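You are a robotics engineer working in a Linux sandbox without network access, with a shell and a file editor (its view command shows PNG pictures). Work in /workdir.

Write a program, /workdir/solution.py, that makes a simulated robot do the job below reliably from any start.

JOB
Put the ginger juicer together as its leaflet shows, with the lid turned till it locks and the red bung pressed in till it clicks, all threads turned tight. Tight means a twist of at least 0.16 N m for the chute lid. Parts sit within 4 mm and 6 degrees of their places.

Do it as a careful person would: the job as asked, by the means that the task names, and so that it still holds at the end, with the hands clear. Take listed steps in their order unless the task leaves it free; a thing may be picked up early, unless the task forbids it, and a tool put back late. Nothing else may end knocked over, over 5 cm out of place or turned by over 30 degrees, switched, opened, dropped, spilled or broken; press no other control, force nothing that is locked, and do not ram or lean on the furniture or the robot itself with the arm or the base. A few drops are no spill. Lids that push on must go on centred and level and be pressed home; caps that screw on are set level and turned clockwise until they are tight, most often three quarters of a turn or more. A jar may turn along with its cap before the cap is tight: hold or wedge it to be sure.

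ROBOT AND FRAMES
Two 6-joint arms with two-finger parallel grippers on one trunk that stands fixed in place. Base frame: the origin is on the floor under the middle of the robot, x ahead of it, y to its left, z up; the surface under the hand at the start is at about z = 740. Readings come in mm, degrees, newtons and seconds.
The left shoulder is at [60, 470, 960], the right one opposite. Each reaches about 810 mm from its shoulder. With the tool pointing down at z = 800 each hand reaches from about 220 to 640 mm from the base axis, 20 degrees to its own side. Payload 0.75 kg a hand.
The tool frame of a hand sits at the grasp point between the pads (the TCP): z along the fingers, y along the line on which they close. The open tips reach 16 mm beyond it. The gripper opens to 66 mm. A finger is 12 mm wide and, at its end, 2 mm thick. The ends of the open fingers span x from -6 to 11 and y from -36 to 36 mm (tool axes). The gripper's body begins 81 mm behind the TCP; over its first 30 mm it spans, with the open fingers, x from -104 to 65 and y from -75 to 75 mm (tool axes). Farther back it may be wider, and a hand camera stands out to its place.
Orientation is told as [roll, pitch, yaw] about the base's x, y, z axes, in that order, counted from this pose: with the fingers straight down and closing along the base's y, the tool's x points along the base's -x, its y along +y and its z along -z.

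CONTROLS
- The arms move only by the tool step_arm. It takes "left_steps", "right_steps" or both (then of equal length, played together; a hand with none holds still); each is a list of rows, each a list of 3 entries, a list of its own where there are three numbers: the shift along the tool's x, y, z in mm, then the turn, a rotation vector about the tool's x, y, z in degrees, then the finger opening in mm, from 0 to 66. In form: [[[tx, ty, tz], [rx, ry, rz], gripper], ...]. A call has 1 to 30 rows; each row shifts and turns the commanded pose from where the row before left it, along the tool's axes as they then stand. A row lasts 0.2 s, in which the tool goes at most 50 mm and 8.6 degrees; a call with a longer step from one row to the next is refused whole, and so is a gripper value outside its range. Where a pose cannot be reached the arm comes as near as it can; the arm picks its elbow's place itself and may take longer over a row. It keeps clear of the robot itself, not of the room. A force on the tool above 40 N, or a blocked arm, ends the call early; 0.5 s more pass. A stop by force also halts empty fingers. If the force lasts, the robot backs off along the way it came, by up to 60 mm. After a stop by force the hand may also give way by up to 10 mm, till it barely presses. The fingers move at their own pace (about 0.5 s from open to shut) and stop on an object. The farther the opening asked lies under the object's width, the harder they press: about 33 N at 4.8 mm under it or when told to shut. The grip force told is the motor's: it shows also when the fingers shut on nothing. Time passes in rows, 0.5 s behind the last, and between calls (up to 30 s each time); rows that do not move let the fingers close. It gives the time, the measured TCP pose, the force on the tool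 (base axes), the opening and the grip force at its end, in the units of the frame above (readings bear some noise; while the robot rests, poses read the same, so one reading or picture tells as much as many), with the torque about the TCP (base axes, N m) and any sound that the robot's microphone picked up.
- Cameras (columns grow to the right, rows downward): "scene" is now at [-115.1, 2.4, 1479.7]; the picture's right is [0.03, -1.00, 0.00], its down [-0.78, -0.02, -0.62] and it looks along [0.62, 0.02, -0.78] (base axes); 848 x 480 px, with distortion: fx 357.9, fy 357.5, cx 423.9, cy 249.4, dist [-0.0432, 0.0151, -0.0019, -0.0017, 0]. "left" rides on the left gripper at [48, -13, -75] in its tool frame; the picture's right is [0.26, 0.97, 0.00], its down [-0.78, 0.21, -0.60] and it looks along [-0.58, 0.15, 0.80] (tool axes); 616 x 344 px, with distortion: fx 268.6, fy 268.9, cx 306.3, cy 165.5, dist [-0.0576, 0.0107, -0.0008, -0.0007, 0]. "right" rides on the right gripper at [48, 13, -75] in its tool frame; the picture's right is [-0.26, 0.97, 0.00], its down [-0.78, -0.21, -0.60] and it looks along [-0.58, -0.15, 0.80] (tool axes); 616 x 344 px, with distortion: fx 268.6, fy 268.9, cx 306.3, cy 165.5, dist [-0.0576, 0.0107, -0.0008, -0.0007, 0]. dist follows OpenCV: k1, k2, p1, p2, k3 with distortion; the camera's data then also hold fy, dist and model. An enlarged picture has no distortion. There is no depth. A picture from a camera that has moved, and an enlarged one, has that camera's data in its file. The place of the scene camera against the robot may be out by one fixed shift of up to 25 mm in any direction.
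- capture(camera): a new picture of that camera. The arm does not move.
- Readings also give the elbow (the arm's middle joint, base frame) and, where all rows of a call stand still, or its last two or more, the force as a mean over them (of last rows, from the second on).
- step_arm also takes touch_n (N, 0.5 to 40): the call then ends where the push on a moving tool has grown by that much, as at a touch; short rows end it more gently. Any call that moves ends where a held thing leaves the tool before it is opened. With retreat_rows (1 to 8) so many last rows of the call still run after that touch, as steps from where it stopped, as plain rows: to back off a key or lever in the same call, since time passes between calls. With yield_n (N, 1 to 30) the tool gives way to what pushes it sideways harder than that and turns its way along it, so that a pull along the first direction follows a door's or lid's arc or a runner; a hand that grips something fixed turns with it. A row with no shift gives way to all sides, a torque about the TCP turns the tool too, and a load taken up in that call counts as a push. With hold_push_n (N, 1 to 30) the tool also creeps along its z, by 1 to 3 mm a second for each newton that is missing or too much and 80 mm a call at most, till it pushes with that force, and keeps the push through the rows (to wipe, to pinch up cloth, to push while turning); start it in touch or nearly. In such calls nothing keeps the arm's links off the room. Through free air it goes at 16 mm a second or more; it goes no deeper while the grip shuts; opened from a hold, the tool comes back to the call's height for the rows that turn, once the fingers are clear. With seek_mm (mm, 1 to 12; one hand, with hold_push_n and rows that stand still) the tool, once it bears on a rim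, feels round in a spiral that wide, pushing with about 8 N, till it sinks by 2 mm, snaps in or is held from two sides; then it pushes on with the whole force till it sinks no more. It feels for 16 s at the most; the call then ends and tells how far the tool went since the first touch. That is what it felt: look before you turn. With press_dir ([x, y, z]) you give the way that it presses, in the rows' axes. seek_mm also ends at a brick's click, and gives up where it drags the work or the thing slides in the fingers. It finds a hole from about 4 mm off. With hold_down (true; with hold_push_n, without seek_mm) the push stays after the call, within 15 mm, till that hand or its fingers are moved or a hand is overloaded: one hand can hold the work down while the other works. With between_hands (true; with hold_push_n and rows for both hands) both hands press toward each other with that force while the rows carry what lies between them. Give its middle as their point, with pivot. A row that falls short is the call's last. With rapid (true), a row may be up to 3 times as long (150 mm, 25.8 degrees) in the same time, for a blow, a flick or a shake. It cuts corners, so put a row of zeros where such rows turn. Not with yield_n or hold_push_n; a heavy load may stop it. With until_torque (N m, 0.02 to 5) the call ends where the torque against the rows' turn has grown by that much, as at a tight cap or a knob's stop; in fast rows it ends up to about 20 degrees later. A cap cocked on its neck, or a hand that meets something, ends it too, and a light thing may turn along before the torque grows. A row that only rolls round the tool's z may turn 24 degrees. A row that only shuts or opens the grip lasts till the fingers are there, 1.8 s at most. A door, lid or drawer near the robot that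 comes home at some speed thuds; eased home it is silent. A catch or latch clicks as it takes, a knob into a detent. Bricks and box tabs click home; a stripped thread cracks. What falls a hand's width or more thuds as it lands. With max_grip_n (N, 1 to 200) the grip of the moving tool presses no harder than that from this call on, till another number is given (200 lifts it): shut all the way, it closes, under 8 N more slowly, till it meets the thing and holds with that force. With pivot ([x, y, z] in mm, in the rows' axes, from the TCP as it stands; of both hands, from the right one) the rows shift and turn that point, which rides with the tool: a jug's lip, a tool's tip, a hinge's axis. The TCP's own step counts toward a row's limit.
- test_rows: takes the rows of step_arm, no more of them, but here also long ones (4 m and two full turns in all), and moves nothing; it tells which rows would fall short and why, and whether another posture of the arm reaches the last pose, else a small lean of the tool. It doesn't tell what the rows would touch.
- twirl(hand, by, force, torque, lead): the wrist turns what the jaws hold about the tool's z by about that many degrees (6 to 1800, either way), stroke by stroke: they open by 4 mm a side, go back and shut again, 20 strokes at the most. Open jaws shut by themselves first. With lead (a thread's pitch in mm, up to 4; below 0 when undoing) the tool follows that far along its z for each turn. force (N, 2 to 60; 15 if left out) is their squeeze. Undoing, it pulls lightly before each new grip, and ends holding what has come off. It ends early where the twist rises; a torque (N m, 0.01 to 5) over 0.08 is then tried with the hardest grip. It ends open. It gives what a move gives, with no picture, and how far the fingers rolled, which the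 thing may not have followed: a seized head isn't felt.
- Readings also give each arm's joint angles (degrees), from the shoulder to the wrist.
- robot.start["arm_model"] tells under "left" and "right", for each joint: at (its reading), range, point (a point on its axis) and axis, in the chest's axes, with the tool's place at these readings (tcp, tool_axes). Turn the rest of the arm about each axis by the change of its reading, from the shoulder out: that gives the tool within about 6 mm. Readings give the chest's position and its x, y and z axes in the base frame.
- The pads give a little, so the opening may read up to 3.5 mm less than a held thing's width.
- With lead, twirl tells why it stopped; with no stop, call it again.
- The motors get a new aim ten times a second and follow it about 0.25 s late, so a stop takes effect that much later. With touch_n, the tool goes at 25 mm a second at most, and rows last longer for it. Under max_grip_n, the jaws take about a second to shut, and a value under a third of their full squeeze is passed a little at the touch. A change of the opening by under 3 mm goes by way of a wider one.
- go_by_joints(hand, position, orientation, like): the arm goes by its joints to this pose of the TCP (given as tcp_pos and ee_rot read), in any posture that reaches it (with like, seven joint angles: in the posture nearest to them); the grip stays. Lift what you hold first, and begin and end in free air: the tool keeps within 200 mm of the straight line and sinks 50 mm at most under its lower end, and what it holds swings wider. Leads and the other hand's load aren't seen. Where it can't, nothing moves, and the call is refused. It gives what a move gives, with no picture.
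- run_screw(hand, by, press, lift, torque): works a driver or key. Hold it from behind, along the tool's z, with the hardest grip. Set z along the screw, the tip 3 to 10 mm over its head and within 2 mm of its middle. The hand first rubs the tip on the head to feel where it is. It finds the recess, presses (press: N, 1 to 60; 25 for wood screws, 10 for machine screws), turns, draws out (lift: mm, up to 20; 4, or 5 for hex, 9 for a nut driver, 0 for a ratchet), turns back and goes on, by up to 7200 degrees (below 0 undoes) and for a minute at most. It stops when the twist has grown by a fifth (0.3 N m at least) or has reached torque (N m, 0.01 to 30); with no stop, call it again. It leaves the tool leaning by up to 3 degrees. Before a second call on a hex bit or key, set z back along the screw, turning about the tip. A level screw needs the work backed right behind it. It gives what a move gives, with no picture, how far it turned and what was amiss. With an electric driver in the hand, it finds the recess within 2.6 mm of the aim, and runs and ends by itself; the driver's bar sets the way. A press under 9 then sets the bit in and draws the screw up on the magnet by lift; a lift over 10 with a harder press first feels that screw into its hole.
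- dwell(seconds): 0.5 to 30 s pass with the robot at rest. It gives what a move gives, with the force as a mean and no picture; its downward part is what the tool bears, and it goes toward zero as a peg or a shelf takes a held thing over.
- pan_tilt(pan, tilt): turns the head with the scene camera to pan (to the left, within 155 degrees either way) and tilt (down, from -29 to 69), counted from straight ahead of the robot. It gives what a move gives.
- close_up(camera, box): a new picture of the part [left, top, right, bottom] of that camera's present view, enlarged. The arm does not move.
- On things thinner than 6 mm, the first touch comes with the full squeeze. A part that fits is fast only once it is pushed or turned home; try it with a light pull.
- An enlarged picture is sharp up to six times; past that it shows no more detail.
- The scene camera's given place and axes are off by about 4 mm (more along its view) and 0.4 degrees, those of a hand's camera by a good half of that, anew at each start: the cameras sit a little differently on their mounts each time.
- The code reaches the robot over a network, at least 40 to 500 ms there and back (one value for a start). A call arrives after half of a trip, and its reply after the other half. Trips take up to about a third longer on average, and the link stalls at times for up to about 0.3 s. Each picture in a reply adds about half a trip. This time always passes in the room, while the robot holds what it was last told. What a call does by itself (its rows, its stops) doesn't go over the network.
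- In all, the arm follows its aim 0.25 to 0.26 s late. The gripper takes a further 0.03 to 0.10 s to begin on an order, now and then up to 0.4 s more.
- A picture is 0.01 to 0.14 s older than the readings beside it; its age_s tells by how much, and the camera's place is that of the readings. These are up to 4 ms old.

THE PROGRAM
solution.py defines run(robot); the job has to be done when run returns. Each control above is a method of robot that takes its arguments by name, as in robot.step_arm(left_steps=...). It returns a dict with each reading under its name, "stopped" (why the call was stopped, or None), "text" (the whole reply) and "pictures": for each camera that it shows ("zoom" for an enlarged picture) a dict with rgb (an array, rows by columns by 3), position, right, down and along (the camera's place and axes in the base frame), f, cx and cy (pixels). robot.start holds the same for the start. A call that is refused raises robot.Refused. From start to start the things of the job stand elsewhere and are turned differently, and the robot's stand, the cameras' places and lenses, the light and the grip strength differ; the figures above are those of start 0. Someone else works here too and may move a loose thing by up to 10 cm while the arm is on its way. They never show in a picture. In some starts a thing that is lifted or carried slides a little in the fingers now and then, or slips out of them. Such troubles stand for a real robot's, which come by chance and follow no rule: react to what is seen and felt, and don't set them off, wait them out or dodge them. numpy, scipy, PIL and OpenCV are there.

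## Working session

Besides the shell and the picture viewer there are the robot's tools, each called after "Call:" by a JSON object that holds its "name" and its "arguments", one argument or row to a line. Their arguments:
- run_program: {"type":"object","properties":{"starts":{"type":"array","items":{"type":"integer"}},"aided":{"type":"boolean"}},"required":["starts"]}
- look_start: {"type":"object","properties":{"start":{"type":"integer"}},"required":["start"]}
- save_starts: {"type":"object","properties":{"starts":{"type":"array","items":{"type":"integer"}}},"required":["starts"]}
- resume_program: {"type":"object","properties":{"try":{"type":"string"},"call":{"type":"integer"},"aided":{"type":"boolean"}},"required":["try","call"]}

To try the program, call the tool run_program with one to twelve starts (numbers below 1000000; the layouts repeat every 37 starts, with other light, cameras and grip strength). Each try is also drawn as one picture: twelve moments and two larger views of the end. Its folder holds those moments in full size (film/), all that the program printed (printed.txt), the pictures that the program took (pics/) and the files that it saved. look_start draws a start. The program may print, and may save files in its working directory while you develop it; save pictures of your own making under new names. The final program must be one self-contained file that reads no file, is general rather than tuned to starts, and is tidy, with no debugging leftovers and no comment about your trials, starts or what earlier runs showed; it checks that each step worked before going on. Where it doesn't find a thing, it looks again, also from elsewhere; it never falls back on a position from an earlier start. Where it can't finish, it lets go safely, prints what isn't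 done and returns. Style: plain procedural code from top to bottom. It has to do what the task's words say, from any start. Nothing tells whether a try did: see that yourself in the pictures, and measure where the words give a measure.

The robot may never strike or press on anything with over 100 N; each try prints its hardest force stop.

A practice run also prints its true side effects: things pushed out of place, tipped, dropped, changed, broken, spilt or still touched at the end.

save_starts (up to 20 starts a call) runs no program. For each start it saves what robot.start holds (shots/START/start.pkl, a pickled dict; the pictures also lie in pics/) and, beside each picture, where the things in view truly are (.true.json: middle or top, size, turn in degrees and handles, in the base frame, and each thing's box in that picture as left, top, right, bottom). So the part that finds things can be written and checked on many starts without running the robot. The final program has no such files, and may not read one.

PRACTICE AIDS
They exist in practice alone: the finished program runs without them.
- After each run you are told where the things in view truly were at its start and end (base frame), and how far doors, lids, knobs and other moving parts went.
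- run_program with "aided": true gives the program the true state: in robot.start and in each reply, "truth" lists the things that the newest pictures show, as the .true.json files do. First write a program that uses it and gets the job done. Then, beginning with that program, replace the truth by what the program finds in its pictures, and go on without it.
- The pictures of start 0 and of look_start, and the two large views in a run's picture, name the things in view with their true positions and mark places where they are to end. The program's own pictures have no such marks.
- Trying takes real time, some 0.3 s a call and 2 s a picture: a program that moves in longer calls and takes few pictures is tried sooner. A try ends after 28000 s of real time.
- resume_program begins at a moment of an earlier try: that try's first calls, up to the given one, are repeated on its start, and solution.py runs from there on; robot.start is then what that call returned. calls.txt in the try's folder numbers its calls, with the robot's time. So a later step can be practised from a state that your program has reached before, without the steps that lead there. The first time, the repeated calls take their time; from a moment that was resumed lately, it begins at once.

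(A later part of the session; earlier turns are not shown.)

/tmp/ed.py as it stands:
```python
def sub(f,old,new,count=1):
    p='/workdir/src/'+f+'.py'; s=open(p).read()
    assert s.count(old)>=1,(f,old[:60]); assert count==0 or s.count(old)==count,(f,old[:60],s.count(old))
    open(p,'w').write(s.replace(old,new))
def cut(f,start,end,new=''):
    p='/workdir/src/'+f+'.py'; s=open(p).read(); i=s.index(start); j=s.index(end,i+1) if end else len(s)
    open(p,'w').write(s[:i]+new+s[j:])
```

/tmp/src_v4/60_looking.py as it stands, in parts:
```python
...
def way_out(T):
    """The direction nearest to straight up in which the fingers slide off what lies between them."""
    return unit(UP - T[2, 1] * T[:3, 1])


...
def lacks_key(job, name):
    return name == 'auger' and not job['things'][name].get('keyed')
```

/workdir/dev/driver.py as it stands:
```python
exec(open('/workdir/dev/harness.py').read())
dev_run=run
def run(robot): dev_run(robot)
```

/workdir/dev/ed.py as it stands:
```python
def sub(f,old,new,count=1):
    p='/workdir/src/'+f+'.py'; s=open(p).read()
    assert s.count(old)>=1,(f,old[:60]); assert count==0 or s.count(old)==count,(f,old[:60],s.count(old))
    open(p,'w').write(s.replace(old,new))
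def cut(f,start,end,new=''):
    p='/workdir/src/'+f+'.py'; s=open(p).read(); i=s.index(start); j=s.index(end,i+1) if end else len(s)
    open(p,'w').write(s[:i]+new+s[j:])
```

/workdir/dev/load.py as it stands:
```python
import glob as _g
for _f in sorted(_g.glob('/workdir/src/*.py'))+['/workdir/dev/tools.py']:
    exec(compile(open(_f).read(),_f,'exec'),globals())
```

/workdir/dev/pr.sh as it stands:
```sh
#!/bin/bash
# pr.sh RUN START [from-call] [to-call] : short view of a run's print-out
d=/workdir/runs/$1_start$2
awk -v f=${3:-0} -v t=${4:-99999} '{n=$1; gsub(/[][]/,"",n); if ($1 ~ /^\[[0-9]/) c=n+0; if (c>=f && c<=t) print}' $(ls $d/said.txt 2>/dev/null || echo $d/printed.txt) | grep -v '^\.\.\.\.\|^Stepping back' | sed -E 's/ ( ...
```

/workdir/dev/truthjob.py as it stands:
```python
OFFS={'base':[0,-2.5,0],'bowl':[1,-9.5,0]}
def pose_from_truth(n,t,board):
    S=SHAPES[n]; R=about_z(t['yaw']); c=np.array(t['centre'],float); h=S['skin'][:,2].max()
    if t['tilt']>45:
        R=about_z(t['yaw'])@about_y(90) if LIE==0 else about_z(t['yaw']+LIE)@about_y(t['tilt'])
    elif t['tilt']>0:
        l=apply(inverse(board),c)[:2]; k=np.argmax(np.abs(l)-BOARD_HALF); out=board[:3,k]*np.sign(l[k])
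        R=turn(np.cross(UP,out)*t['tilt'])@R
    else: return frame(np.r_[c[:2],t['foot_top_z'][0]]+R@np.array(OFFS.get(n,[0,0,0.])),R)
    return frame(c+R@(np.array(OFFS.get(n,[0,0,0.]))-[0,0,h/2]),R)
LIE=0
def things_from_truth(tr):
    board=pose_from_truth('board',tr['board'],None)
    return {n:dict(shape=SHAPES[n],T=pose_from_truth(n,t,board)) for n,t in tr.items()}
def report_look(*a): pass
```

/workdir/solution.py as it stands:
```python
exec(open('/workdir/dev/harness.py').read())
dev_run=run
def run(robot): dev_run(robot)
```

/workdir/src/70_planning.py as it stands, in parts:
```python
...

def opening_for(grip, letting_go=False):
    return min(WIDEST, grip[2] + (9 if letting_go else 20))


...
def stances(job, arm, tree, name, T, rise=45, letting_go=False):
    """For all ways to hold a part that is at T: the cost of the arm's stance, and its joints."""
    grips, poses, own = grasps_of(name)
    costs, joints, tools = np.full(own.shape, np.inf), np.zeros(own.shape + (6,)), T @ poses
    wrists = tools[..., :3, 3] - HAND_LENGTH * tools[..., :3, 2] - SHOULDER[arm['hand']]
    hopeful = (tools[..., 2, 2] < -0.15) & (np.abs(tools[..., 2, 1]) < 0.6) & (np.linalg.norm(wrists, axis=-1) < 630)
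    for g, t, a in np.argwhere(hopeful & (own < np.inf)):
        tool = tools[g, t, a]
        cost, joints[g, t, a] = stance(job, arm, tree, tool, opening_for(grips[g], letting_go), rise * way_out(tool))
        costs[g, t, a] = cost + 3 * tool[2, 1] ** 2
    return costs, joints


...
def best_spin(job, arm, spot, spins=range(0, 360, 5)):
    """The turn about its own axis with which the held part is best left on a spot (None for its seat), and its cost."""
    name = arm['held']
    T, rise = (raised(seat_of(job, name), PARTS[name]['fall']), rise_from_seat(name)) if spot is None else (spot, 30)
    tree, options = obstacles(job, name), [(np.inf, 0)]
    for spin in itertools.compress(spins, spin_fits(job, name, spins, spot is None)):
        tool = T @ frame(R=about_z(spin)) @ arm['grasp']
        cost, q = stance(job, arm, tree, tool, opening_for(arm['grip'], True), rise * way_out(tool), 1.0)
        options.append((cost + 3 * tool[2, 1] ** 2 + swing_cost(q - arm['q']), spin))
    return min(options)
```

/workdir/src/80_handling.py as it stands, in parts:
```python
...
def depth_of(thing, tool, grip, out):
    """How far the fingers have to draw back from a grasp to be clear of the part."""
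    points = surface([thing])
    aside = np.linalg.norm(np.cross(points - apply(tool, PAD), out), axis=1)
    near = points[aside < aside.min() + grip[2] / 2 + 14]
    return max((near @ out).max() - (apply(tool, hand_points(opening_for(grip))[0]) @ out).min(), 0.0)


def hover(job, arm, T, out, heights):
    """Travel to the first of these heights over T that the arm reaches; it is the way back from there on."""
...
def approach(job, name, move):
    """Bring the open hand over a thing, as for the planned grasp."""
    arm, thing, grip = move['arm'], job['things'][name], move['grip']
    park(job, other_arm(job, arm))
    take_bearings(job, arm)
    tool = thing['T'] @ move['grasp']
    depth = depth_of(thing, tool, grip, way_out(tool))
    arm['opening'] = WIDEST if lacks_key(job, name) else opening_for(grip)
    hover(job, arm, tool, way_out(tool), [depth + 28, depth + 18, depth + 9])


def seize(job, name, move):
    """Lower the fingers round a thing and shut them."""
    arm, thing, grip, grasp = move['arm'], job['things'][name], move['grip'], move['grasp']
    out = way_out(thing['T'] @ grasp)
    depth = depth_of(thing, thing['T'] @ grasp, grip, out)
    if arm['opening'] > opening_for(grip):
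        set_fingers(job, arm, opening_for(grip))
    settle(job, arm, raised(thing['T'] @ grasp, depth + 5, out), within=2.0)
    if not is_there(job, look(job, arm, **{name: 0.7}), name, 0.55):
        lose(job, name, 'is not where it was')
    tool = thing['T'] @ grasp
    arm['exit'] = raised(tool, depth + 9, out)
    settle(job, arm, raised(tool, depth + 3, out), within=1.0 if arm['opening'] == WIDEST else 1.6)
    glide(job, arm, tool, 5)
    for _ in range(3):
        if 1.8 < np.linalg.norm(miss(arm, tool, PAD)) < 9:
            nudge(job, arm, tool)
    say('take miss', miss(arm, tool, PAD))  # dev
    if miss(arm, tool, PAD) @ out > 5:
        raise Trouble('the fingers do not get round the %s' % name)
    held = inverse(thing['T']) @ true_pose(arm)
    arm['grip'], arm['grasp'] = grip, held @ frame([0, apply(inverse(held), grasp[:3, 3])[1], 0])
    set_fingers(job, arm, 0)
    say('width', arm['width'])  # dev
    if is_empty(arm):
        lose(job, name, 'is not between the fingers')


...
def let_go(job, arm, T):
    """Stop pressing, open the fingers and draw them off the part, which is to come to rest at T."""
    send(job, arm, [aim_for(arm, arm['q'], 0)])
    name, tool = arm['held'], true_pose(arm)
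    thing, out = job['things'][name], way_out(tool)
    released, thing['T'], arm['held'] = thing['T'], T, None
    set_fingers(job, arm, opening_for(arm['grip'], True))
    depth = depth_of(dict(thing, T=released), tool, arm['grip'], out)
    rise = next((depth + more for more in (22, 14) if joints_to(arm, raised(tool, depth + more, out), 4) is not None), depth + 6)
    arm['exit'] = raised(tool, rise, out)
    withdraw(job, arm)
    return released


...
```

View /tmp/m.png

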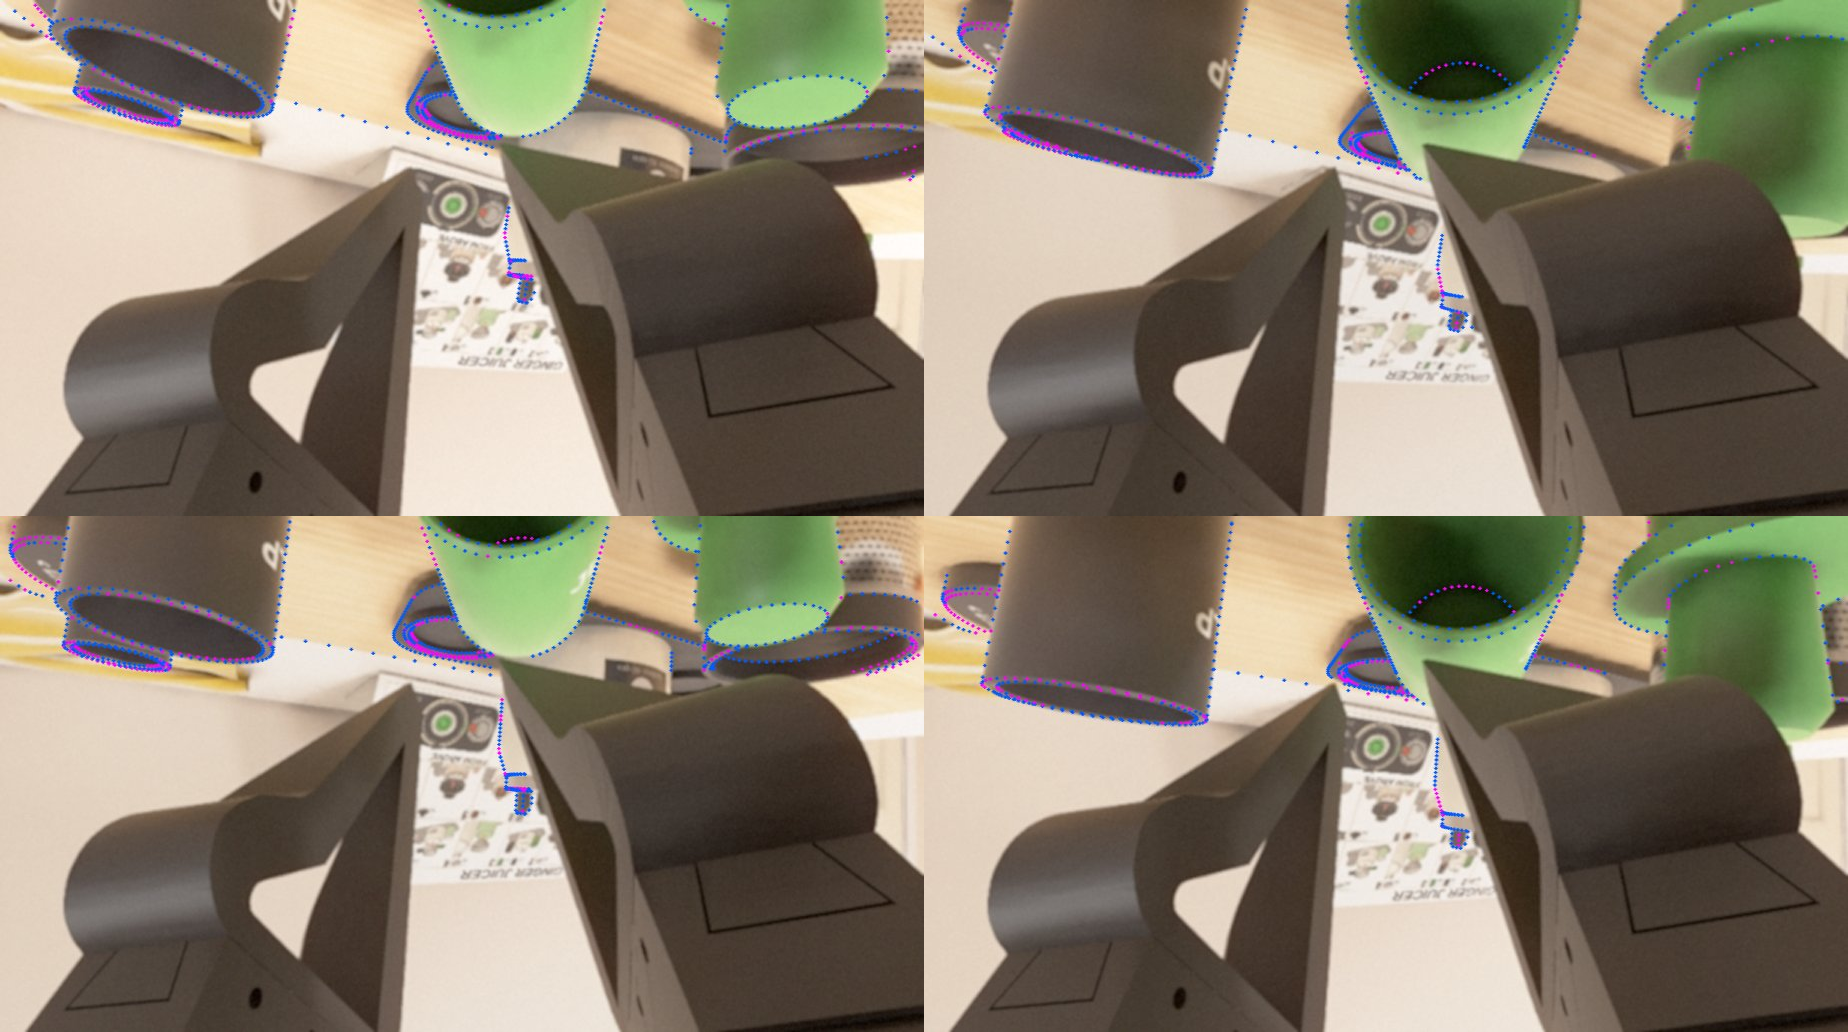

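```bash
cd /workdir; python - <<'E'
exec(open('/workdir/dev/ed.py').read())
sub('70_planning',"def opening_for(grip, letting_go=False):",'''def way_off(tool, grip, T):
    """The direction in which open fingers leave a part that is at T: upward, but straight back out of one that lies on its side."""
    return -tool[:3, 2] if grip[0] and grip[3] * T[2, 2] < 0.7 else way_out(tool)


def opening_for(grip, letting_go=False):''')
sub('70_planning',"opening_for(grips[g], letting_go), rise * way_out(tool))","opening_for(grips[g], letting_go), rise * way_off(tool, grips[g], T))")
sub('70_planning',"opening_for(arm['grip'], True), rise * way_out(tool), 1.0)","opening_for(arm['grip'], True), rise * way_off(tool, arm['grip'], T), 1.0)")
sub('80_handling',"""    depth = depth_of(thing, tool, grip, way_out(tool))
    arm['opening'] = WIDEST if lacks_key(job, name) else opening_for(grip)
    hover(job, arm, tool, way_out(tool), [depth + 28, depth + 18, depth + 9])""","""    out = way_off(tool, grip, thing['T'])
    depth = depth_of(thing, tool, grip, out)
    arm['opening'] = WIDEST if lacks_key(job, name) else opening_for(grip)
    hover(job, arm, tool, out, [depth + 28, depth + 18, depth + 9])""")
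sub('80_handling',"out = way_out(thing['T'] @ grasp)","out = way_off(thing['T'] @ grasp, grip, thing['T'])")
sub('80_handling',"thing, out = job['things'][name], way_out(tool)","thing, out = job['things'][name], way_off(tool, arm['grip'], T)")
E
grep -n way_out src/*.py | cut -c1-140; bash dev/pr.sh 044 138 | grep -B8 -A1 "TROUBLE" | cut -c1-200 | head -60
```

```text
src/60_looking.py:69:def way_out(T):
src/60_looking.py:79:        thing['T'] = twist(np.r_[-slid * way_out(T), swung * T[:3, 1]], pad) @ start
src/70_planning.py:19:    return -tool[:3, 2] if grip[0] and grip[3] * T[2, 2] < 0.7 else way_out(tool)
[75] look r all=0.88/1121 shift [0.2 -0.1 -0.2 -0. 0.1 0.1] juice cup: e [0.6 0. 0.2] tilt 2.0/2 foot 787.0
[76] hover miss [0.79 0.51 -1.22]
[78] look r all=0.88/1090 shift [-0. 0. -0.1 0.1 0. -0.] juice cup: e [0.4 0.1 0.4] tilt 0.2/0 foot 775.0
[79] nudge [-0.78 -0.87 -3.55]
[80] nudge [-0.13 0.68 -1.26]
[80] hover miss [-0.13 0.68 -1.26]
[82] look r all=0.88/191 shift [0.1 -0.2 -0.5 0.1 0.1 0.] juice cup: e [0.4 -0.2 0.2] tilt 0.5/1 foot 762.0
[82] seat miss juice cup [0.17 0.29 0.83]
[83] TROUBLE a straight move is out of reach []
[93] board [1.0, 1.0] [451.54 -88.81 740.]
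--
[143] PLAN sieve right (27, 20.5, 4.2, 1) tilt 44 cost 5.5 
[146] look r all=0.93/238 shift [0.2 0. -0.2 -0.2 -0. 0.] sieve: e [0.1 0. 0.2] tilt 0.2/0 foot 752.0
[148] look r all=0.97/167 shift [-0.2 -0. 0.1 -0.2 -0.1 0.] sieve: e [-0.1 -0.1 0.2] tilt 0.2/0 foot 752.0
[149] nudge [-0.4 0.82 0.73]
[150] take miss [0.09 0.46 -0.34]
[151] width 7.5
[153] look r all=0.94/86 shift [0.4 0.1 -0.1 0.1 0.1 0.] sieve: e [0.4 -0.4 0.5] tilt 4.5/4 foot 776.0
[157] look r all=0.86/1378 shift [-0. 0.2 -0.2 0. -0. 0.] sieve: e [-0.4 -0.4 0.5] tilt 4.1/4 foot 846.0
[157] TROUBLE a pose is out of reach ['5.98 times; it has an f, cx and cy of its own']
[159] look r all=0.83/551 shift [-0. -0.2 0. 0. -0. -0.] sieve: e [0.6 -0.4 0.8] tilt 4.2/4 foot 846.0
--
[177] seat miss sieve [-0.98 -0.98 -0.69]
[181] look r auger=0.66/30 all=0.86/1905 shift [0.3 -0.1 -0.1 0. 0.1 0.] sieve: e [0.9 0. -0.2] tilt 0.2/0 foot 820.0
[181] refit sieve [(113, 0.96, ([607.4, -43. , 819.9]), 0.2), (90, 0.96, ([607.4, -43. , 819.9]), 0.2)]
[181] seated? sieve [1.32 0. 0.5] 0.19212543620486724
[181] STEP move_part ['bowl'] 147
[181] PLAN bowl left (-42.7, 54.5, 3.7, 1) tilt 44 cost 2.9 
[185] look l base=0.66/108 bowl=0.19/263 all=0.35/386 shift [2.4 2. -0.4 -0.5 -1.1 1.4] bowl: e [34.6 -50.9 -0.3] tilt 0.0/0 foot 752.0
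[185] refit bowl [(-68, 0.22, ([550.5, 141. , 752.5]), 8.0), (-81, 0.17, ([569.6, 145.2, 737.4]), 3.9), (-63, 0.24, ([554. , 130.9, 748.7]), 16.2), (-58, 0.23, ([543.9, 136. , 752.4]), 13.2), (-56, 0.
[185] TROUBLE the bowl is not where it was ['taken']
[195] board [0.99, 0.99] [451.54 -88.81 740.]
```

```bash
cd /workdir; cp dev/driver.py solution.py; python -c "
exec(open('/workdir/dev/harness.py').read()); print('ok')"
```

```text
ok
```

Call:
{"name": "run_program", "arguments": {
  "starts": [115,114,121,57,59,61,66,80,83,90,99,102],
  "aided": true
}}

```text
start 115: the program ran to its end; ended at 925 s after 569 calls; force stops 0; side effects: none; picture: runs/045_start115/film.png
truly, at the start (base frame, mm): juicer base middle [600.0, 48.0, 816.0], turned -117.0 degrees; juice cup middle [640.0, -157.0, 788.0], turned -89.0 degrees; froth sieve middle [375.0, -165.0, 764.0], turned 1.0 degrees; pulp cup middle [554.0, -212.0, 788.0], turned 30.0 degrees; juicing bowl middle [628.0, 311.0, 783.0], turned -89.0 degrees; wiper cage middle [492.0, 450.0, 772.0], turned -58.0 degrees; strainer screen middle [404.0, 143.0, 779.0], turned 29.0 degrees; juicer auger middle [480.0, 316.0, 780.0], turned 158.0 degrees; feed hopper middle [392.0, -48.0, 768.0], turned 176.0 degrees; ginger pusher middle [391.0, -383.0, 760.0], turned -8.0 degrees; spout bung middle [416.0, -283.0, 769.0], turned -89.0 degrees; chute lid middle [519.0, -349.0, 776.0], turned 142.0 degrees; bung holder middle [416.0, -283.0, 759.0], turned -89.0 degrees; juicer prep board middle [527.0, 44.0, 746.0], turned -89.0 degrees
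truly, at the end (base frame, mm): juicer base middle [600.0, 48.0, 816.0], turned -117.0 degrees; juice cup middle [643.0, 137.0, 798.0], turned -14.0 degrees; froth sieve middle [643.0, 138.0, 832.0], turned 9.0 degrees; pulp cup middle [554.0, -38.0, 798.0], turned 43.0 degrees; juicing bowl middle [606.0, 47.0, 883.0], turned -117.0 degrees; wiper cage middle [595.0, 51.0, 882.0], turned -173.0 degrees; strainer screen middle [596.0, 50.0, 884.0], turned 143.0 degrees; feed hopper middle [596.0, 51.0, 957.0], turned 147.0 degrees; ginger pusher middle [595.0, 51.0, 956.0], turned 8.0 degrees; spout bung middle [631.0, 119.0, 889.0], turned 6.0 degrees; chute lid middle [596.0, 50.0, 931.0], turned 96.0 degrees
Stepping back: the juice cup is not where it was
Stepping back: can't multiply sequence by non-int of type 'numpy.bool'
Stepping back: can't multiply sequence by non-int of type 'numpy.bool'
Stepping back: the pusher is not in the hand
Stepping back: can't multiply sequence by non-int of type 'numpy.bool'
The juicer is put together.
['heard: snap']

start 114: the program ran to its end; ended at 757 s after 448 calls; force stops 0; side effects: none; picture: runs/045_start114/film.png
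truly, at the start (base frame, mm): juicer base middle [584.0, 78.0, 816.0], turned 70.0 degrees; juice cup middle [471.0, -243.0, 788.0], turned -24.0 degrees; froth sieve middle [419.0, -112.0, 764.0], turned 70.0 degrees; pulp cup middle [425.0, 83.0, 788.0], turned 175.0 degrees; juicing bowl middle [628.0, 411.0, 783.0], turned -60.0 degrees; wiper cage middle [474.0, 475.0, 774.0], turned 100.0 degrees; strainer screen middle [322.0, 228.0, 779.0], turned 12.0 degrees; juicer auger middle [292.0, 327.0, 773.0], turned 88.0 degrees; feed hopper middle [422.0, 176.0, 768.0], turned -18.0 degrees; ginger pusher middle [335.0, -339.0, 760.0], turned -4.0 degrees; spout bung middle [365.0, -245.0, 769.0], turned -90.0 degrees; chute lid middle [594.0, -299.0, 778.0], turned 104.0 degrees; bung holder middle [365.0, -245.0, 759.0], turned -90.0 degrees; juicer prep board middle [480.0, 80.0, 746.0], turned -90.0 degrees
truly, at the end (base frame, mm): juicer base middle [584.0, 78.0, 816.0], turned 70.0 degrees; juice cup middle [553.0, -16.0, 798.0], turned 67.0 degrees; froth sieve middle [552.0, -16.0, 832.0], turned 131.0 degrees; pulp cup middle [619.0, 171.0, 798.0], turned -165.0 degrees; juicing bowl middle [575.0, 80.0, 883.0], turned 71.0 degrees; wiper cage middle [583.0, 78.0, 882.0], turned 3.0 degrees; strainer screen middle [584.0, 78.0, 884.0], turned -75.0 degrees; feed hopper middle [584.0, 78.0, 957.0], turned 57.0 degrees; ginger pusher middle [583.0, 78.0, 956.0], turned 94.0 degrees; spout bung middle [559.0, 5.0, 889.0], turned 7.0 degrees; chute lid middle [585.0, 78.0, 931.0], turned -109.0 degrees
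Stepping back: can't multiply sequence by non-int of type 'numpy.bool'
Stepping back: can't multiply sequence by non-int of type 'numpy.bool'
The juicer is put together.
['heard: snap']

start 121: the program ran to its end; ended at 846 s after 480 calls; force stops 0; side effects: none; picture: runs/045_start121/film.png
truly, at the start (base frame, mm): juicer base middle [493.0, 30.0, 816.0], turned -90.0 degrees; juice cup middle [660.0, -168.0, 768.0], turned 84.0 degrees; froth sieve middle [299.0, -156.0, 764.0], turned 160.0 degrees; pulp cup middle [394.0, -193.0, 788.0], turned 180.0 degrees; juicing bowl middle [551.0, 296.0, 783.0], turned -45.0 degrees; wiper cage middle [296.0, 142.0, 777.0], turned -138.0 degrees; strainer screen middle [344.0, 24.0, 779.0], turned 100.0 degrees; juicer auger middle [245.0, 368.0, 774.0], turned 153.0 degrees; feed hopper middle [424.0, -385.0, 756.0], turned -109.0 degrees; ginger pusher middle [301.0, -67.0, 791.0], turned 23.0 degrees; spout bung middle [315.0, -295.0, 769.0], turned -90.0 degrees; chute lid middle [522.0, -260.0, 778.0], turned -5.0 degrees; juicer prep board middle [430.0, 30.0, 746.0], turned -90.0 degrees; bung holder middle [315.0, -295.0, 759.0], turned -90.0 degrees
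truly, at the end (base frame, mm): juicer base middle [493.0, 30.0, 816.0], turned -90.0 degrees; juice cup middle [491.0, 129.0, 798.0], turned 50.0 degrees; froth sieve middle [490.0, 130.0, 832.0], turned 165.0 degrees; pulp cup middle [491.0, -68.0, 798.0], turned 90.0 degrees; juicing bowl middle [500.0, 32.0, 883.0], turned -92.0 degrees; wiper cage middle [490.0, 33.0, 882.0], turned -85.0 degrees; strainer screen middle [490.0, 32.0, 884.0], turned 104.0 degrees; feed hopper middle [490.0, 32.0, 957.0], turned 21.0 degrees; ginger pusher middle [490.0, 31.0, 956.0], turned 82.0 degrees; spout bung middle [492.0, 109.0, 889.0], turned -120.0 degrees; chute lid middle [490.0, 32.0, 931.0], turned -120.0 degrees; bung holder middle [315.0, -295.0, 759.0], turned -90.0 degrees
Stepping back: can't multiply sequence by non-int of type 'numpy.bool'
Stepping back: there is no clear way
Stepping back: can't multiply sequence by non-int of type 'numpy.bool'
Stepping back: can't multiply sequence by non-int of type 'numpy.bool'
The juicer is put together.
['heard: snap']

start 57: the program ran to its end; ended at 793 s after 482 calls; force stops 0; side effects: none; picture: runs/045_start57/film.png
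truly, at the start (base frame, mm): juicer base middle [549.0, 54.0, 816.0], turned -104.0 degrees; juice cup middle [434.0, -321.0, 783.0], turned 150.0 degrees; froth sieve middle [383.0, -93.0, 764.0], turned 127.0 degrees; pulp cup middle [329.0, -334.0, 776.0], turned 102.0 degrees; juicing bowl middle [626.0, 412.0, 783.0], turned 80.0 degrees; wiper cage middle [349.0, 259.0, 777.0], turned -100.0 degrees; strainer screen middle [501.0, 403.0, 779.0], turned 175.0 degrees; juicer auger middle [328.0, 132.0, 780.0], turned 67.0 degrees; feed hopper middle [343.0, 6.0, 768.0], turned -31.0 degrees; ginger pusher middle [670.0, -132.0, 779.0], turned 12.0 degrees; spout bung middle [365.0, -245.0, 769.0], turned -90.0 degrees; chute lid middle [580.0, -235.0, 778.0], turned -90.0 degrees; juicer prep board middle [480.0, 80.0, 746.0], turned -90.0 degrees; bung holder middle [365.0, -245.0, 759.0], turned -90.0 degrees
truly, at the end (base frame, mm): juicer base middle [549.0, 54.0, 816.0], turned -104.0 degrees; juice cup middle [572.0, 151.0, 798.0], turned -85.0 degrees; froth sieve middle [571.0, 150.0, 832.0], turned 158.0 degrees; pulp cup middle [524.0, -40.0, 798.0], turned 53.0 degrees; juicing bowl middle [558.0, 54.0, 883.0], turned -105.0 degrees; wiper cage middle [550.0, 55.0, 882.0], turned -11.0 degrees; strainer screen middle [550.0, 55.0, 884.0], turned 79.0 degrees; juicer auger middle [548.0, 55.0, 885.0], turned 136.0 degrees; feed hopper middle [549.0, 55.0, 957.0], turned 32.0 degrees; ginger pusher middle [549.0, 54.0, 956.0], turned 19.0 degrees; spout bung middle [569.0, 130.0, 889.0], turned -13.0 degrees; chute lid middle [549.0, 55.0, 931.0], turned 46.0 degrees
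Stepping back: can't multiply sequence by non-int of type 'numpy.bool'
Stepping back: can't multiply sequence by non-int of type 'numpy.bool'
Stepping back: can't multiply sequence by non-int of type 'numpy.bool'
The juicer is put together.
['heard: snap']

start 59: the program ran to its end; ended at 758 s after 432 calls; force stops 2, the hardest at 40 N; side effects: none; picture: runs/045_start59/film.png
truly, at the start (base frame, mm): juicer base middle [492.0, 30.0, 816.0], turned -90.0 degrees; juice cup middle [341.0, -98.0, 788.0], turned 22.0 degrees; froth sieve middle [332.0, -226.0, 764.0], turned 29.0 degrees; pulp cup middle [389.0, -334.0, 788.0], turned -47.0 degrees; juicing bowl middle [548.0, 277.0, 783.0], turned -23.0 degrees; wiper cage middle [349.0, 182.0, 777.0], turned 114.0 degrees; strainer screen middle [347.0, 59.0, 779.0], turned 38.0 degrees; juicer auger middle [373.0, 436.0, 773.0], turned -168.0 degrees; feed hopper middle [616.0, 37.0, 762.0], turned -76.0 degrees; ginger pusher middle [622.0, -112.0, 779.0], turned 94.0 degrees; spout bung middle [315.0, -295.0, 769.0], turned -90.0 degrees; chute lid middle [498.0, -316.0, 778.0], turned 83.0 degrees; bung holder middle [315.0, -295.0, 759.0], turned -90.0 degrees; juicer prep board middle [430.0, 30.0, 746.0], turned -90.0 degrees
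truly, at the end (base frame, mm): juicer base middle [495.0, -48.0, 816.0], turned -76.0 degrees; juice cup middle [468.0, 48.0, 798.0], turned 45.0 degrees; froth sieve middle [467.0, 48.0, 832.0], turned 138.0 degrees; pulp cup middle [518.0, -144.0, 798.0], turned -113.0 degrees; juicing bowl middle [500.0, -45.0, 883.0], turned -76.0 degrees; wiper cage middle [490.0, -50.0, 882.0], turned -164.0 degrees; strainer screen middle [491.0, -49.0, 884.0], turned 27.0 degrees; juicer auger middle [492.0, -49.0, 885.0], turned 46.0 degrees; feed hopper middle [491.0, -49.0, 957.0], turned -101.0 degrees; ginger pusher middle [490.0, -50.0, 956.0], turned 78.0 degrees; spout bung middle [472.0, 26.0, 889.0], turned 45.0 degrees; chute lid middle [491.0, -49.0, 931.0], turned -73.0 degrees; bung holder middle [315.0, -300.0, 759.0], turned -90.0 degrees
The juicer is put together.
['heard: snap']

start 61: the program ran to its end; ended at 1628 s after 645 calls; force stops 0; side effects: jc auger on the floor; picture: runs/045_start61/film.png
truly, at the start (base frame, mm): juicer base middle [571.0, -44.0, 816.0], turned -71.0 degrees; juice cup middle [593.0, -240.0, 788.0], turned -89.0 degrees; froth sieve middle [376.0, -466.0, 752.0], turned 132.0 degrees; pulp cup middle [410.0, 27.0, 788.0], turned -177.0 degrees; juicing bowl middle [591.0, 264.0, 783.0], turned 63.0 degrees; wiper cage middle [337.0, 308.0, 777.0], turned -19.0 degrees; strainer screen middle [440.0, 234.0, 779.0], turned -8.0 degrees; juicer auger middle [316.0, 95.0, 780.0], turned -105.0 degrees; feed hopper middle [327.0, -109.0, 768.0], turned 19.0 degrees; ginger pusher middle [357.0, -291.0, 791.0], turned -76.0 degrees; spout bung middle [371.0, -367.0, 769.0], turned -89.0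 degrees; chute lid middle [586.0, -334.0, 778.0], turned 1.0 degrees; juicer prep board middle [478.0, -40.0, 746.0], turned -89.0 degrees; bung holder middle [371.0, -367.0, 759.0], turned -89.0 degrees
truly, at the end (base frame, mm): juicer base middle [571.0, -44.0, 816.0], turned -71.0 degrees; juice cup middle [537.0, 49.0, 798.0], turned -40.0 degrees; froth sieve middle [537.0, 49.0, 832.0], turned 82.0 degrees; pulp cup middle [602.0, -138.0, 798.0], turned 174.0 degrees; juicing bowl middle [578.0, -41.0, 883.0], turned -69.0 degrees; wiper cage middle [569.0, -46.0, 882.0], turned -113.0 degrees; strainer screen middle [568.0, -47.0, 884.0], turned -122.0 degrees; juicer auger middle [329.0, 415.0, 28.0], turned -95.0 degrees; feed hopper middle [327.0, -109.0, 768.0], turned 19.0 degrees; ginger pusher middle [357.0, -291.0, 791.0], turned -76.0 degrees; spout bung middle [541.0, 26.0, 889.0], turned 147.0 degrees; chute lid middle [586.0, -334.0, 778.0], turned 1.0 degrees; bung holder middle [371.0, -367.0, 759.0], turned -89.0 degrees
Stepping back: can't multiply sequence by non-int of type 'numpy.bool'
Stepping back: can't multiply sequence by non-int of type 'numpy.bool'
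Stepping back: can't multiply sequence by non-int of type 'numpy.bool'
Stepping back: a move was stopped: stopped in row 9 (right hand): the held thing left the tool; the commanded pose is now the measured one
Stepping back: the auger is nowhere to be seen
Stepping back: the auger is nowhere to be seen
Stepping back: the auger is nowhere to be seen
Stepping back: the auger is nowhere to be seen
Stepping back: the auger is nowhere to be seen
Stepping back: the auger is nowhere to be seen
Stepping back: the auger is nowhere to be seen
Stepping back: the auger is nowhere to be seen
Stepping back: the auger is nowhere to be seen
Stepping back: the auger is nowhere to be seen
Stepping back: the auger is nowhere to be seen
Stepping back: the auger is nowhere to be seen
Stepping back: the auger is nowhere to be seen
Stepping back: the auger is nowhere to be seen
Not done: mount the auger, mount the lid, fasten the lid, mount the hopper, mount the pusher
['heard: snap', 'heard: thud, thud, thud']

start 66: the program ran to its end; ended at 912 s after 554 calls; force stops 0; side effects: none; picture: runs/045_start66/film.png
truly, at the start (base frame, mm): juicer base middle [578.0, 12.0, 816.0], turned -74.0 degrees; juice cup middle [617.0, -199.0, 788.0], turned 11.0 degrees; froth sieve middle [387.0, -233.0, 764.0], turned 132.0 degrees; pulp cup middle [507.0, -276.0, 788.0], turned -138.0 degrees; juicing bowl middle [716.0, 292.0, 780.0], turned 172.0 degrees; wiper cage middle [496.0, 373.0, 777.0], turned -129.0 degrees; strainer screen middle [461.0, 251.0, 779.0], turned 114.0 degrees; juicer auger middle [395.0, 120.0, 780.0], turned -141.0 degrees; feed hopper middle [404.0, 27.0, 768.0], turned -7.0 degrees; ginger pusher middle [516.0, -365.0, 791.0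], turned -6.0 degrees; spout bung middle [424.0, -329.0, 769.0], turned -89.0 degrees; chute lid middle [633.0, -345.0, 778.0], turned -59.0 degrees; bung holder middle [424.0, -329.0, 759.0], turned -89.0 degrees; juicer prep board middle [535.0, -2.0, 746.0], turned -89.0 degrees
truly, at the end (base frame, mm): juicer base middle [578.0, 12.0, 816.0], turned -74.0 degrees; juice cup middle [550.0, 106.0, 798.0], turned 70.0 degrees; froth sieve middle [550.0, 106.0, 832.0], turned -153.0 degrees; pulp cup middle [603.0, -84.0, 798.0], turned -178.0 degrees; juicing bowl middle [583.0, 15.0, 883.0], turned -75.0 degrees; wiper cage middle [573.0, 12.0, 882.0], turned -72.0 degrees; strainer screen middle [574.0, 12.0, 884.0], turned -176.0 degrees; juicer auger middle [575.0, 11.0, 885.0], turned 166.0 degrees; feed hopper middle [575.0, 11.0, 957.0], turned -68.0 degrees; ginger pusher middle [575.0, 11.0, 956.0], turned 114.0 degrees; spout bung middle [554.0, 86.0, 889.0], turned -74.0 degrees; chute lid middle [574.0, 12.0, 931.0], turned 172.0 degrees
Stepping back: the juice cup is not where it was
Stepping back: can't multiply sequence by non-int of type 'numpy.bool'
Stepping back: can't multiply sequence by non-int of type 'numpy.bool'
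Stepping back: can't multiply sequence by non-int of type 'numpy.bool'
Stepping back: the bowl is not in the hand
Stepping back: can't multiply sequence by non-int of type 'numpy.bool'
The juicer is put together.
['heard: snap']

start 80: the program ran to its end; ended at 834 s after 511 calls; force stops 0; side effects: none; picture: runs/045_start80/film.png
truly, at the start (base frame, mm): juicer base middle [572.0, -50.0, 816.0], turned -118.0 degrees; juice cup middle [323.0, 1.0, 788.0], turned -65.0 degrees; froth sieve middle [326.0, -252.0, 764.0], turned -88.0 degrees; pulp cup middle [450.0, -298.0, 788.0], turned 123.0 degrees; juicing bowl middle [631.0, 315.0, 783.0], turned -169.0 degrees; wiper cage middle [453.0, 365.0, 777.0], turned 52.0 degrees; strainer screen middle [333.0, 129.0, 779.0], turned -121.0 degrees; juicer auger middle [435.0, 144.0, 780.0], turned -31.0 degrees; feed hopper middle [371.0, -162.0, 768.0], turned -166.0 degrees; ginger pusher middle [342.0, -438.0, 760.0], turned 4.0 degrees; spout bung middle [364.0, -335.0, 769.0], turned -90.0 degrees; chute lid middle [552.0, -422.0, 773.0], turned -155.0 degrees; bung holder middle [364.0, -335.0, 759.0], turned -90.0 degrees; juicer prep board middle [477.0, -10.0, 746.0], turned -90.0 degrees
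truly, at the end (base frame, mm): juicer base middle [572.0, -50.0, 816.0], turned -118.0 degrees; juice cup middle [616.0, 38.0, 798.0], turned 23.0 degrees; froth sieve middle [616.0, 37.0, 832.0], turned -61.0 degrees; pulp cup middle [525.0, -136.0, 798.0], turned 55.0 degrees; juicing bowl middle [578.0, -52.0, 883.0], turned -118.0 degrees; wiper cage middle [567.0, -49.0, 882.0], turned 41.0 degrees; strainer screen middle [568.0, -49.0, 884.0], turned -154.0 degrees; juicer auger middle [570.0, -49.0, 885.0], turned -59.0 degrees; feed hopper middle [568.0, -49.0, 957.0], turned -69.0 degrees; ginger pusher middle [568.0, -50.0, 956.0], turned 146.0 degrees; spout bung middle [605.0, 19.0, 889.0], turned -12.0 degrees; chute lid middle [569.0, -48.0, 931.0], turned 97.0 degrees; bung holder middle [363.0, -335.0, 759.0], turned -90.0 degrees
Stepping back: can't multiply sequence by non-int of type 'numpy.bool'
Stepping back: can't multiply sequence by non-int of type 'numpy.bool'
Stepping back: can't multiply sequence by non-int of type 'numpy.bool'
Stepping back: can't multiply sequence by non-int of type 'numpy.bool'
The juicer is put together.
['heard: snap']

start 83: the program ran to its end; ended at 916 s after 504 calls; force stops 0; side effects: none; picture: runs/045_start83/film.png
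truly, at the start (base frame, mm): juicer base middle [593.0, 80.0, 816.0], turned -90.0 degrees; juice cup middle [725.0, -130.0, 782.0], turned -4.0 degrees; froth sieve middle [470.0, -106.0, 764.0], turned 34.0 degrees; pulp cup middle [367.0, -334.0, 781.0], turned 173.0 degrees; juicing bowl middle [661.0, 290.0, 783.0], turned 2.0 degrees; wiper cage middle [420.0, 139.0, 777.0], turned -65.0 degrees; strainer screen middle [420.0, 294.0, 779.0], turned 90.0 degrees; juicer auger middle [515.0, 450.0, 780.0], turned -135.0 degrees; feed hopper middle [477.0, 16.0, 768.0], turned -36.0 degrees; ginger pusher middle [502.0, -322.0, 779.0], turned 122.0 degrees; spout bung middle [415.0, -245.0, 769.0], turned -90.0 degrees; chute lid middle [621.0, -275.0, 778.0], turned -16.0 degrees; bung holder middle [415.0, -245.0, 759.0], turned -90.0 degrees; juicer prep board middle [530.0, 80.0, 746.0], turned -90.0 degrees
truly, at the end (base frame, mm): juicer base middle [593.0, 80.0, 816.0], turned -90.0 degrees; juice cup middle [591.0, 178.0, 798.0], turned 30.0 degrees; froth sieve middle [591.0, 178.0, 832.0], turned 59.0 degrees; pulp cup middle [591.0, -18.0, 798.0], turned 128.0 degrees; juicing bowl middle [599.0, 81.0, 883.0], turned -90.0 degrees; wiper cage middle [590.0, 80.0, 882.0], turned -143.0 degrees; strainer screen middle [589.0, 78.0, 884.0], turned 2.0 degrees; feed hopper middle [590.0, 80.0, 957.0], turned -71.0 degrees; ginger pusher middle [591.0, 79.0, 956.0], turned 28.0 degrees; spout bung middle [590.0, 158.0, 889.0], turned 31.0 degrees; chute lid middle [590.0, 81.0, 931.0], turned -156.0 degrees
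Stepping back: can't multiply sequence by non-int of type 'numpy.bool'
Stepping back: can't multiply sequence by non-int of type 'numpy.bool'
Stepping back: can't multiply sequence by non-int of type 'numpy.bool'
Stepping back: can't multiply sequence by non-int of type 'numpy.bool'
The juicer is put together.
['heard: snap']

start 90: the program ran to its end; ended at 842 s after 480 calls; force stops 0; side effects: none; picture: runs/045_start90/film.png
truly, at the start (base frame, mm): juicer base middle [537.0, -22.0, 816.0], turned -89.0 degrees; juice cup middle [588.0, -224.0, 788.0], turned -89.0 degrees; froth sieve middle [453.0, -351.0, 764.0], turned 156.0 degrees; pulp cup middle [665.0, -110.0, 783.0], turned -144.0 degrees; juicing bowl middle [608.0, 308.0, 783.0], turned -61.0 degrees; wiper cage middle [432.0, 372.0, 774.0], turned -75.0 degrees; strainer screen middle [324.0, 94.0, 779.0], turned -38.0 degrees; juicer auger middle [423.0, 63.0, 780.0], turned -75.0 degrees; feed hopper middle [411.0, -66.0, 768.0], turned 170.0 degrees; ginger pusher middle [506.0, -254.0, 791.0], turned 171.0 degrees; spout bung middle [366.0, -350.0, 769.0], turned -89.0 degrees; chute lid middle [589.0, -413.0, 776.0], turned -22.0 degrees; bung holder middle [366.0, -350.0, 759.0], turned -89.0 degrees; juicer prep board middle [474.0, -23.0, 746.0], turned -89.0 degrees
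truly, at the end (base frame, mm): juicer base middle [537.0, -22.0, 816.0], turned -89.0 degrees; juice cup middle [533.0, 77.0, 798.0], turned -37.0 degrees; froth sieve middle [533.0, 76.0, 832.0], turned -158.0 degrees; pulp cup middle [537.0, -120.0, 798.0], turned -80.0 degrees; juicing bowl middle [542.0, -21.0, 883.0], turned -90.0 degrees; wiper cage middle [532.0, -22.0, 882.0], turned 168.0 degrees; strainer screen middle [533.0, -22.0, 884.0], turned -62.0 degrees; juicer auger middle [534.0, -22.0, 885.0], turned -89.0 degrees; feed hopper middle [533.0, -22.0, 957.0], turned -119.0 degrees; ginger pusher middle [532.0, -22.0, 956.0], turned 93.0 degrees; spout bung middle [532.0, 55.0, 889.0], turned 170.0 degrees; chute lid middle [533.0, -22.0, 931.0], turned 127.0 degrees; bung holder middle [366.0, -350.0, 759.0], turned -89.0 degrees
Stepping back: can't multiply sequence by non-int of type 'numpy.bool'
Stepping back: can't multiply sequence by non-int of type 'numpy.bool'
Stepping back: can't multiply sequence by non-int of type 'numpy.bool'
The juicer is put together.
['heard: snap']

start 99: the program ran to its end; ended at 834 s after 440 calls; force stops 0; side effects: none; picture: runs/045_start99/film.png
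truly, at the start (base frame, mm): juicer base middle [492.0, 148.0, 816.0], turned -173.0 degrees; juice cup middle [620.0, -36.0, 788.0], turned -171.0 degrees; froth sieve middle [354.0, -116.0, 764.0], turned -30.0 degrees; pulp cup middle [455.0, -147.0, 788.0], turned -151.0 degrees; juicing bowl middle [619.0, 461.0, 783.0], turned 7.0 degrees; wiper cage middle [401.0, 304.0, 777.0], turned 28.0 degrees; strainer screen middle [554.0, 322.0, 779.0], turned -65.0 degrees; juicer auger middle [324.0, 462.0, 780.0], turned -36.0 degrees; feed hopper middle [342.0, 8.0, 768.0], turned 44.0 degrees; ginger pusher middle [496.0, -38.0, 791.0], turned -42.0 degrees; spout bung middle [372.0, -216.0, 769.0], turned -88.0 degrees; chute lid middle [502.0, -289.0, 774.0], turned 59.0 degrees; bung holder middle [372.0, -216.0, 759.0], turned -88.0 degrees; juicer prep board middle [478.0, 112.0, 746.0], turned -88.0 degrees
truly, at the end (base frame, mm): juicer base middle [492.0, 148.0, 816.0], turned -173.0 degrees; juice cup middle [589.0, 163.0, 798.0], turned 142.0 degrees; froth sieve middle [588.0, 164.0, 832.0], turned 23.0 degrees; pulp cup middle [395.0, 139.0, 798.0], turned -59.0 degrees; juicing bowl middle [495.0, 142.0, 883.0], turned -174.0 degrees; wiper cage middle [493.0, 153.0, 882.0], turned 81.0 degrees; strainer screen middle [492.0, 153.0, 884.0], turned -178.0 degrees; feed hopper middle [492.0, 153.0, 957.0], turned 66.0 degrees; ginger pusher middle [492.0, 153.0, 956.0], turned -29.0 degrees; spout bung middle [569.0, 160.0, 889.0], turned -42.0 degrees; chute lid middle [493.0, 152.0, 931.0], turned 16.0 degrees
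Stepping back: can't multiply sequence by non-int of type 'numpy.bool'
Stepping back: can't multiply sequence by non-int of type 'numpy.bool'
The juicer is put together.
['heard: snap']

start 102: the program ran to its end; ended at 833 s after 643 calls; force stops 0; side effects: none; picture: runs/045_start102/film.png
truly, at the start (base frame, mm): juicer base middle [593.0, 32.0, 816.0], turned -91.0 degrees; juice cup middle [716.0, -149.0, 783.0], turned 95.0 degrees; froth sieve middle [430.0, -201.0, 764.0], turned 44.0 degrees; pulp cup middle [460.0, -96.0, 788.0], turned 114.0 degrees; juicing bowl middle [715.0, 345.0, 781.0], turned 172.0 degrees; wiper cage middle [462.0, 43.0, 777.0], turned 53.0 degrees; strainer screen middle [498.0, 233.0, 779.0], turned -91.0 degrees; juicer auger middle [535.0, 314.0, 780.0], turned -78.0 degrees; feed hopper middle [403.0, 160.0, 768.0], turned -46.0 degrees; ginger pusher middle [553.0, -187.0, 791.0], turned 93.0 degrees; spout bung middle [411.0, -291.0, 769.0], turned -91.0 degrees; chute lid middle [641.0, -373.0, 774.0], turned -8.0 degrees; bung holder middle [411.0, -291.0, 759.0], turned -91.0 degrees; juicer prep board middle [530.0, 32.0, 746.0], turned -91.0 degrees
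truly, at the end (base frame, mm): juicer base middle [593.0, 32.0, 816.0], turned -91.0 degrees; juice cup middle [592.0, 130.0, 798.0], turned 70.0 degrees; froth sieve middle [593.0, 130.0, 832.0], turned -166.0 degrees; pulp cup middle [589.0, -68.0, 798.0], turned 94.0 degrees; juicing bowl middle [416.0, -141.0, 783.0], turned 180.0 degrees; wiper cage middle [462.0, 43.0, 777.0], turned 53.0 degrees; strainer screen middle [498.0, 233.0, 779.0], turned -91.0 degrees; juicer auger middle [535.0, 314.0, 780.0], turned -78.0 degrees; feed hopper middle [403.0, 160.0, 768.0], turned -46.0 degrees; ginger pusher middle [553.0, -187.0, 791.0], turned 93.0 degrees; spout bung middle [412.0, -291.0, 769.0], turned -91.0 degrees; chute lid middle [641.0, -373.0, 774.0], turned -8.0 degrees
Stepping back: can't multiply sequence by non-int of type 'numpy.bool'
Stepping back: can't multiply sequence by non-int of type 'numpy.bool'
Stepping back: can't multiply sequence by non-int of type 'numpy.bool'
Stepping back: can't multiply sequence by non-int of type 'numpy.bool'
Stepping back: can't multiply sequence by non-int of type 'numpy.bool'
Stepping back: can't multiply sequence by non-int of type 'numpy.bool'
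Stepping back: can't multiply sequence by non-int of type 'numpy.bool'
Stepping back: can't multiply sequence by non-int of type 'numpy.bool'
Stepping back: can't multiply sequence by non-int of type 'numpy.bool'
Stepping back: can't multiply sequence by non-int of type 'numpy.bool'
Stepping back: can't multiply sequence by non-int of type 'numpy.bool'
Stepping back: can't multiply sequence by non-int of type 'numpy.bool'
Stepping back: can't multiply sequence by non-int of type 'numpy.bool'
Stepping back: can't multiply sequence by non-int of type 'numpy.bool'
Stepping back: can't multiply sequence by non-int of type 'numpy.bool'
Stepping back: can't multiply sequence by non-int of type 'numpy.bool'
Stepping back: can't multiply sequence by non-int of type 'numpy.bool'
Stepping back: can't multiply sequence by non-int of type 'numpy.bool'
Not done: mount the bowl, mount the bung, fasten the bung, mount the cage, mount the strainer, mount the auger, mount the lid, fasten the lid, mount the hopper, mount the pusher
[]
```

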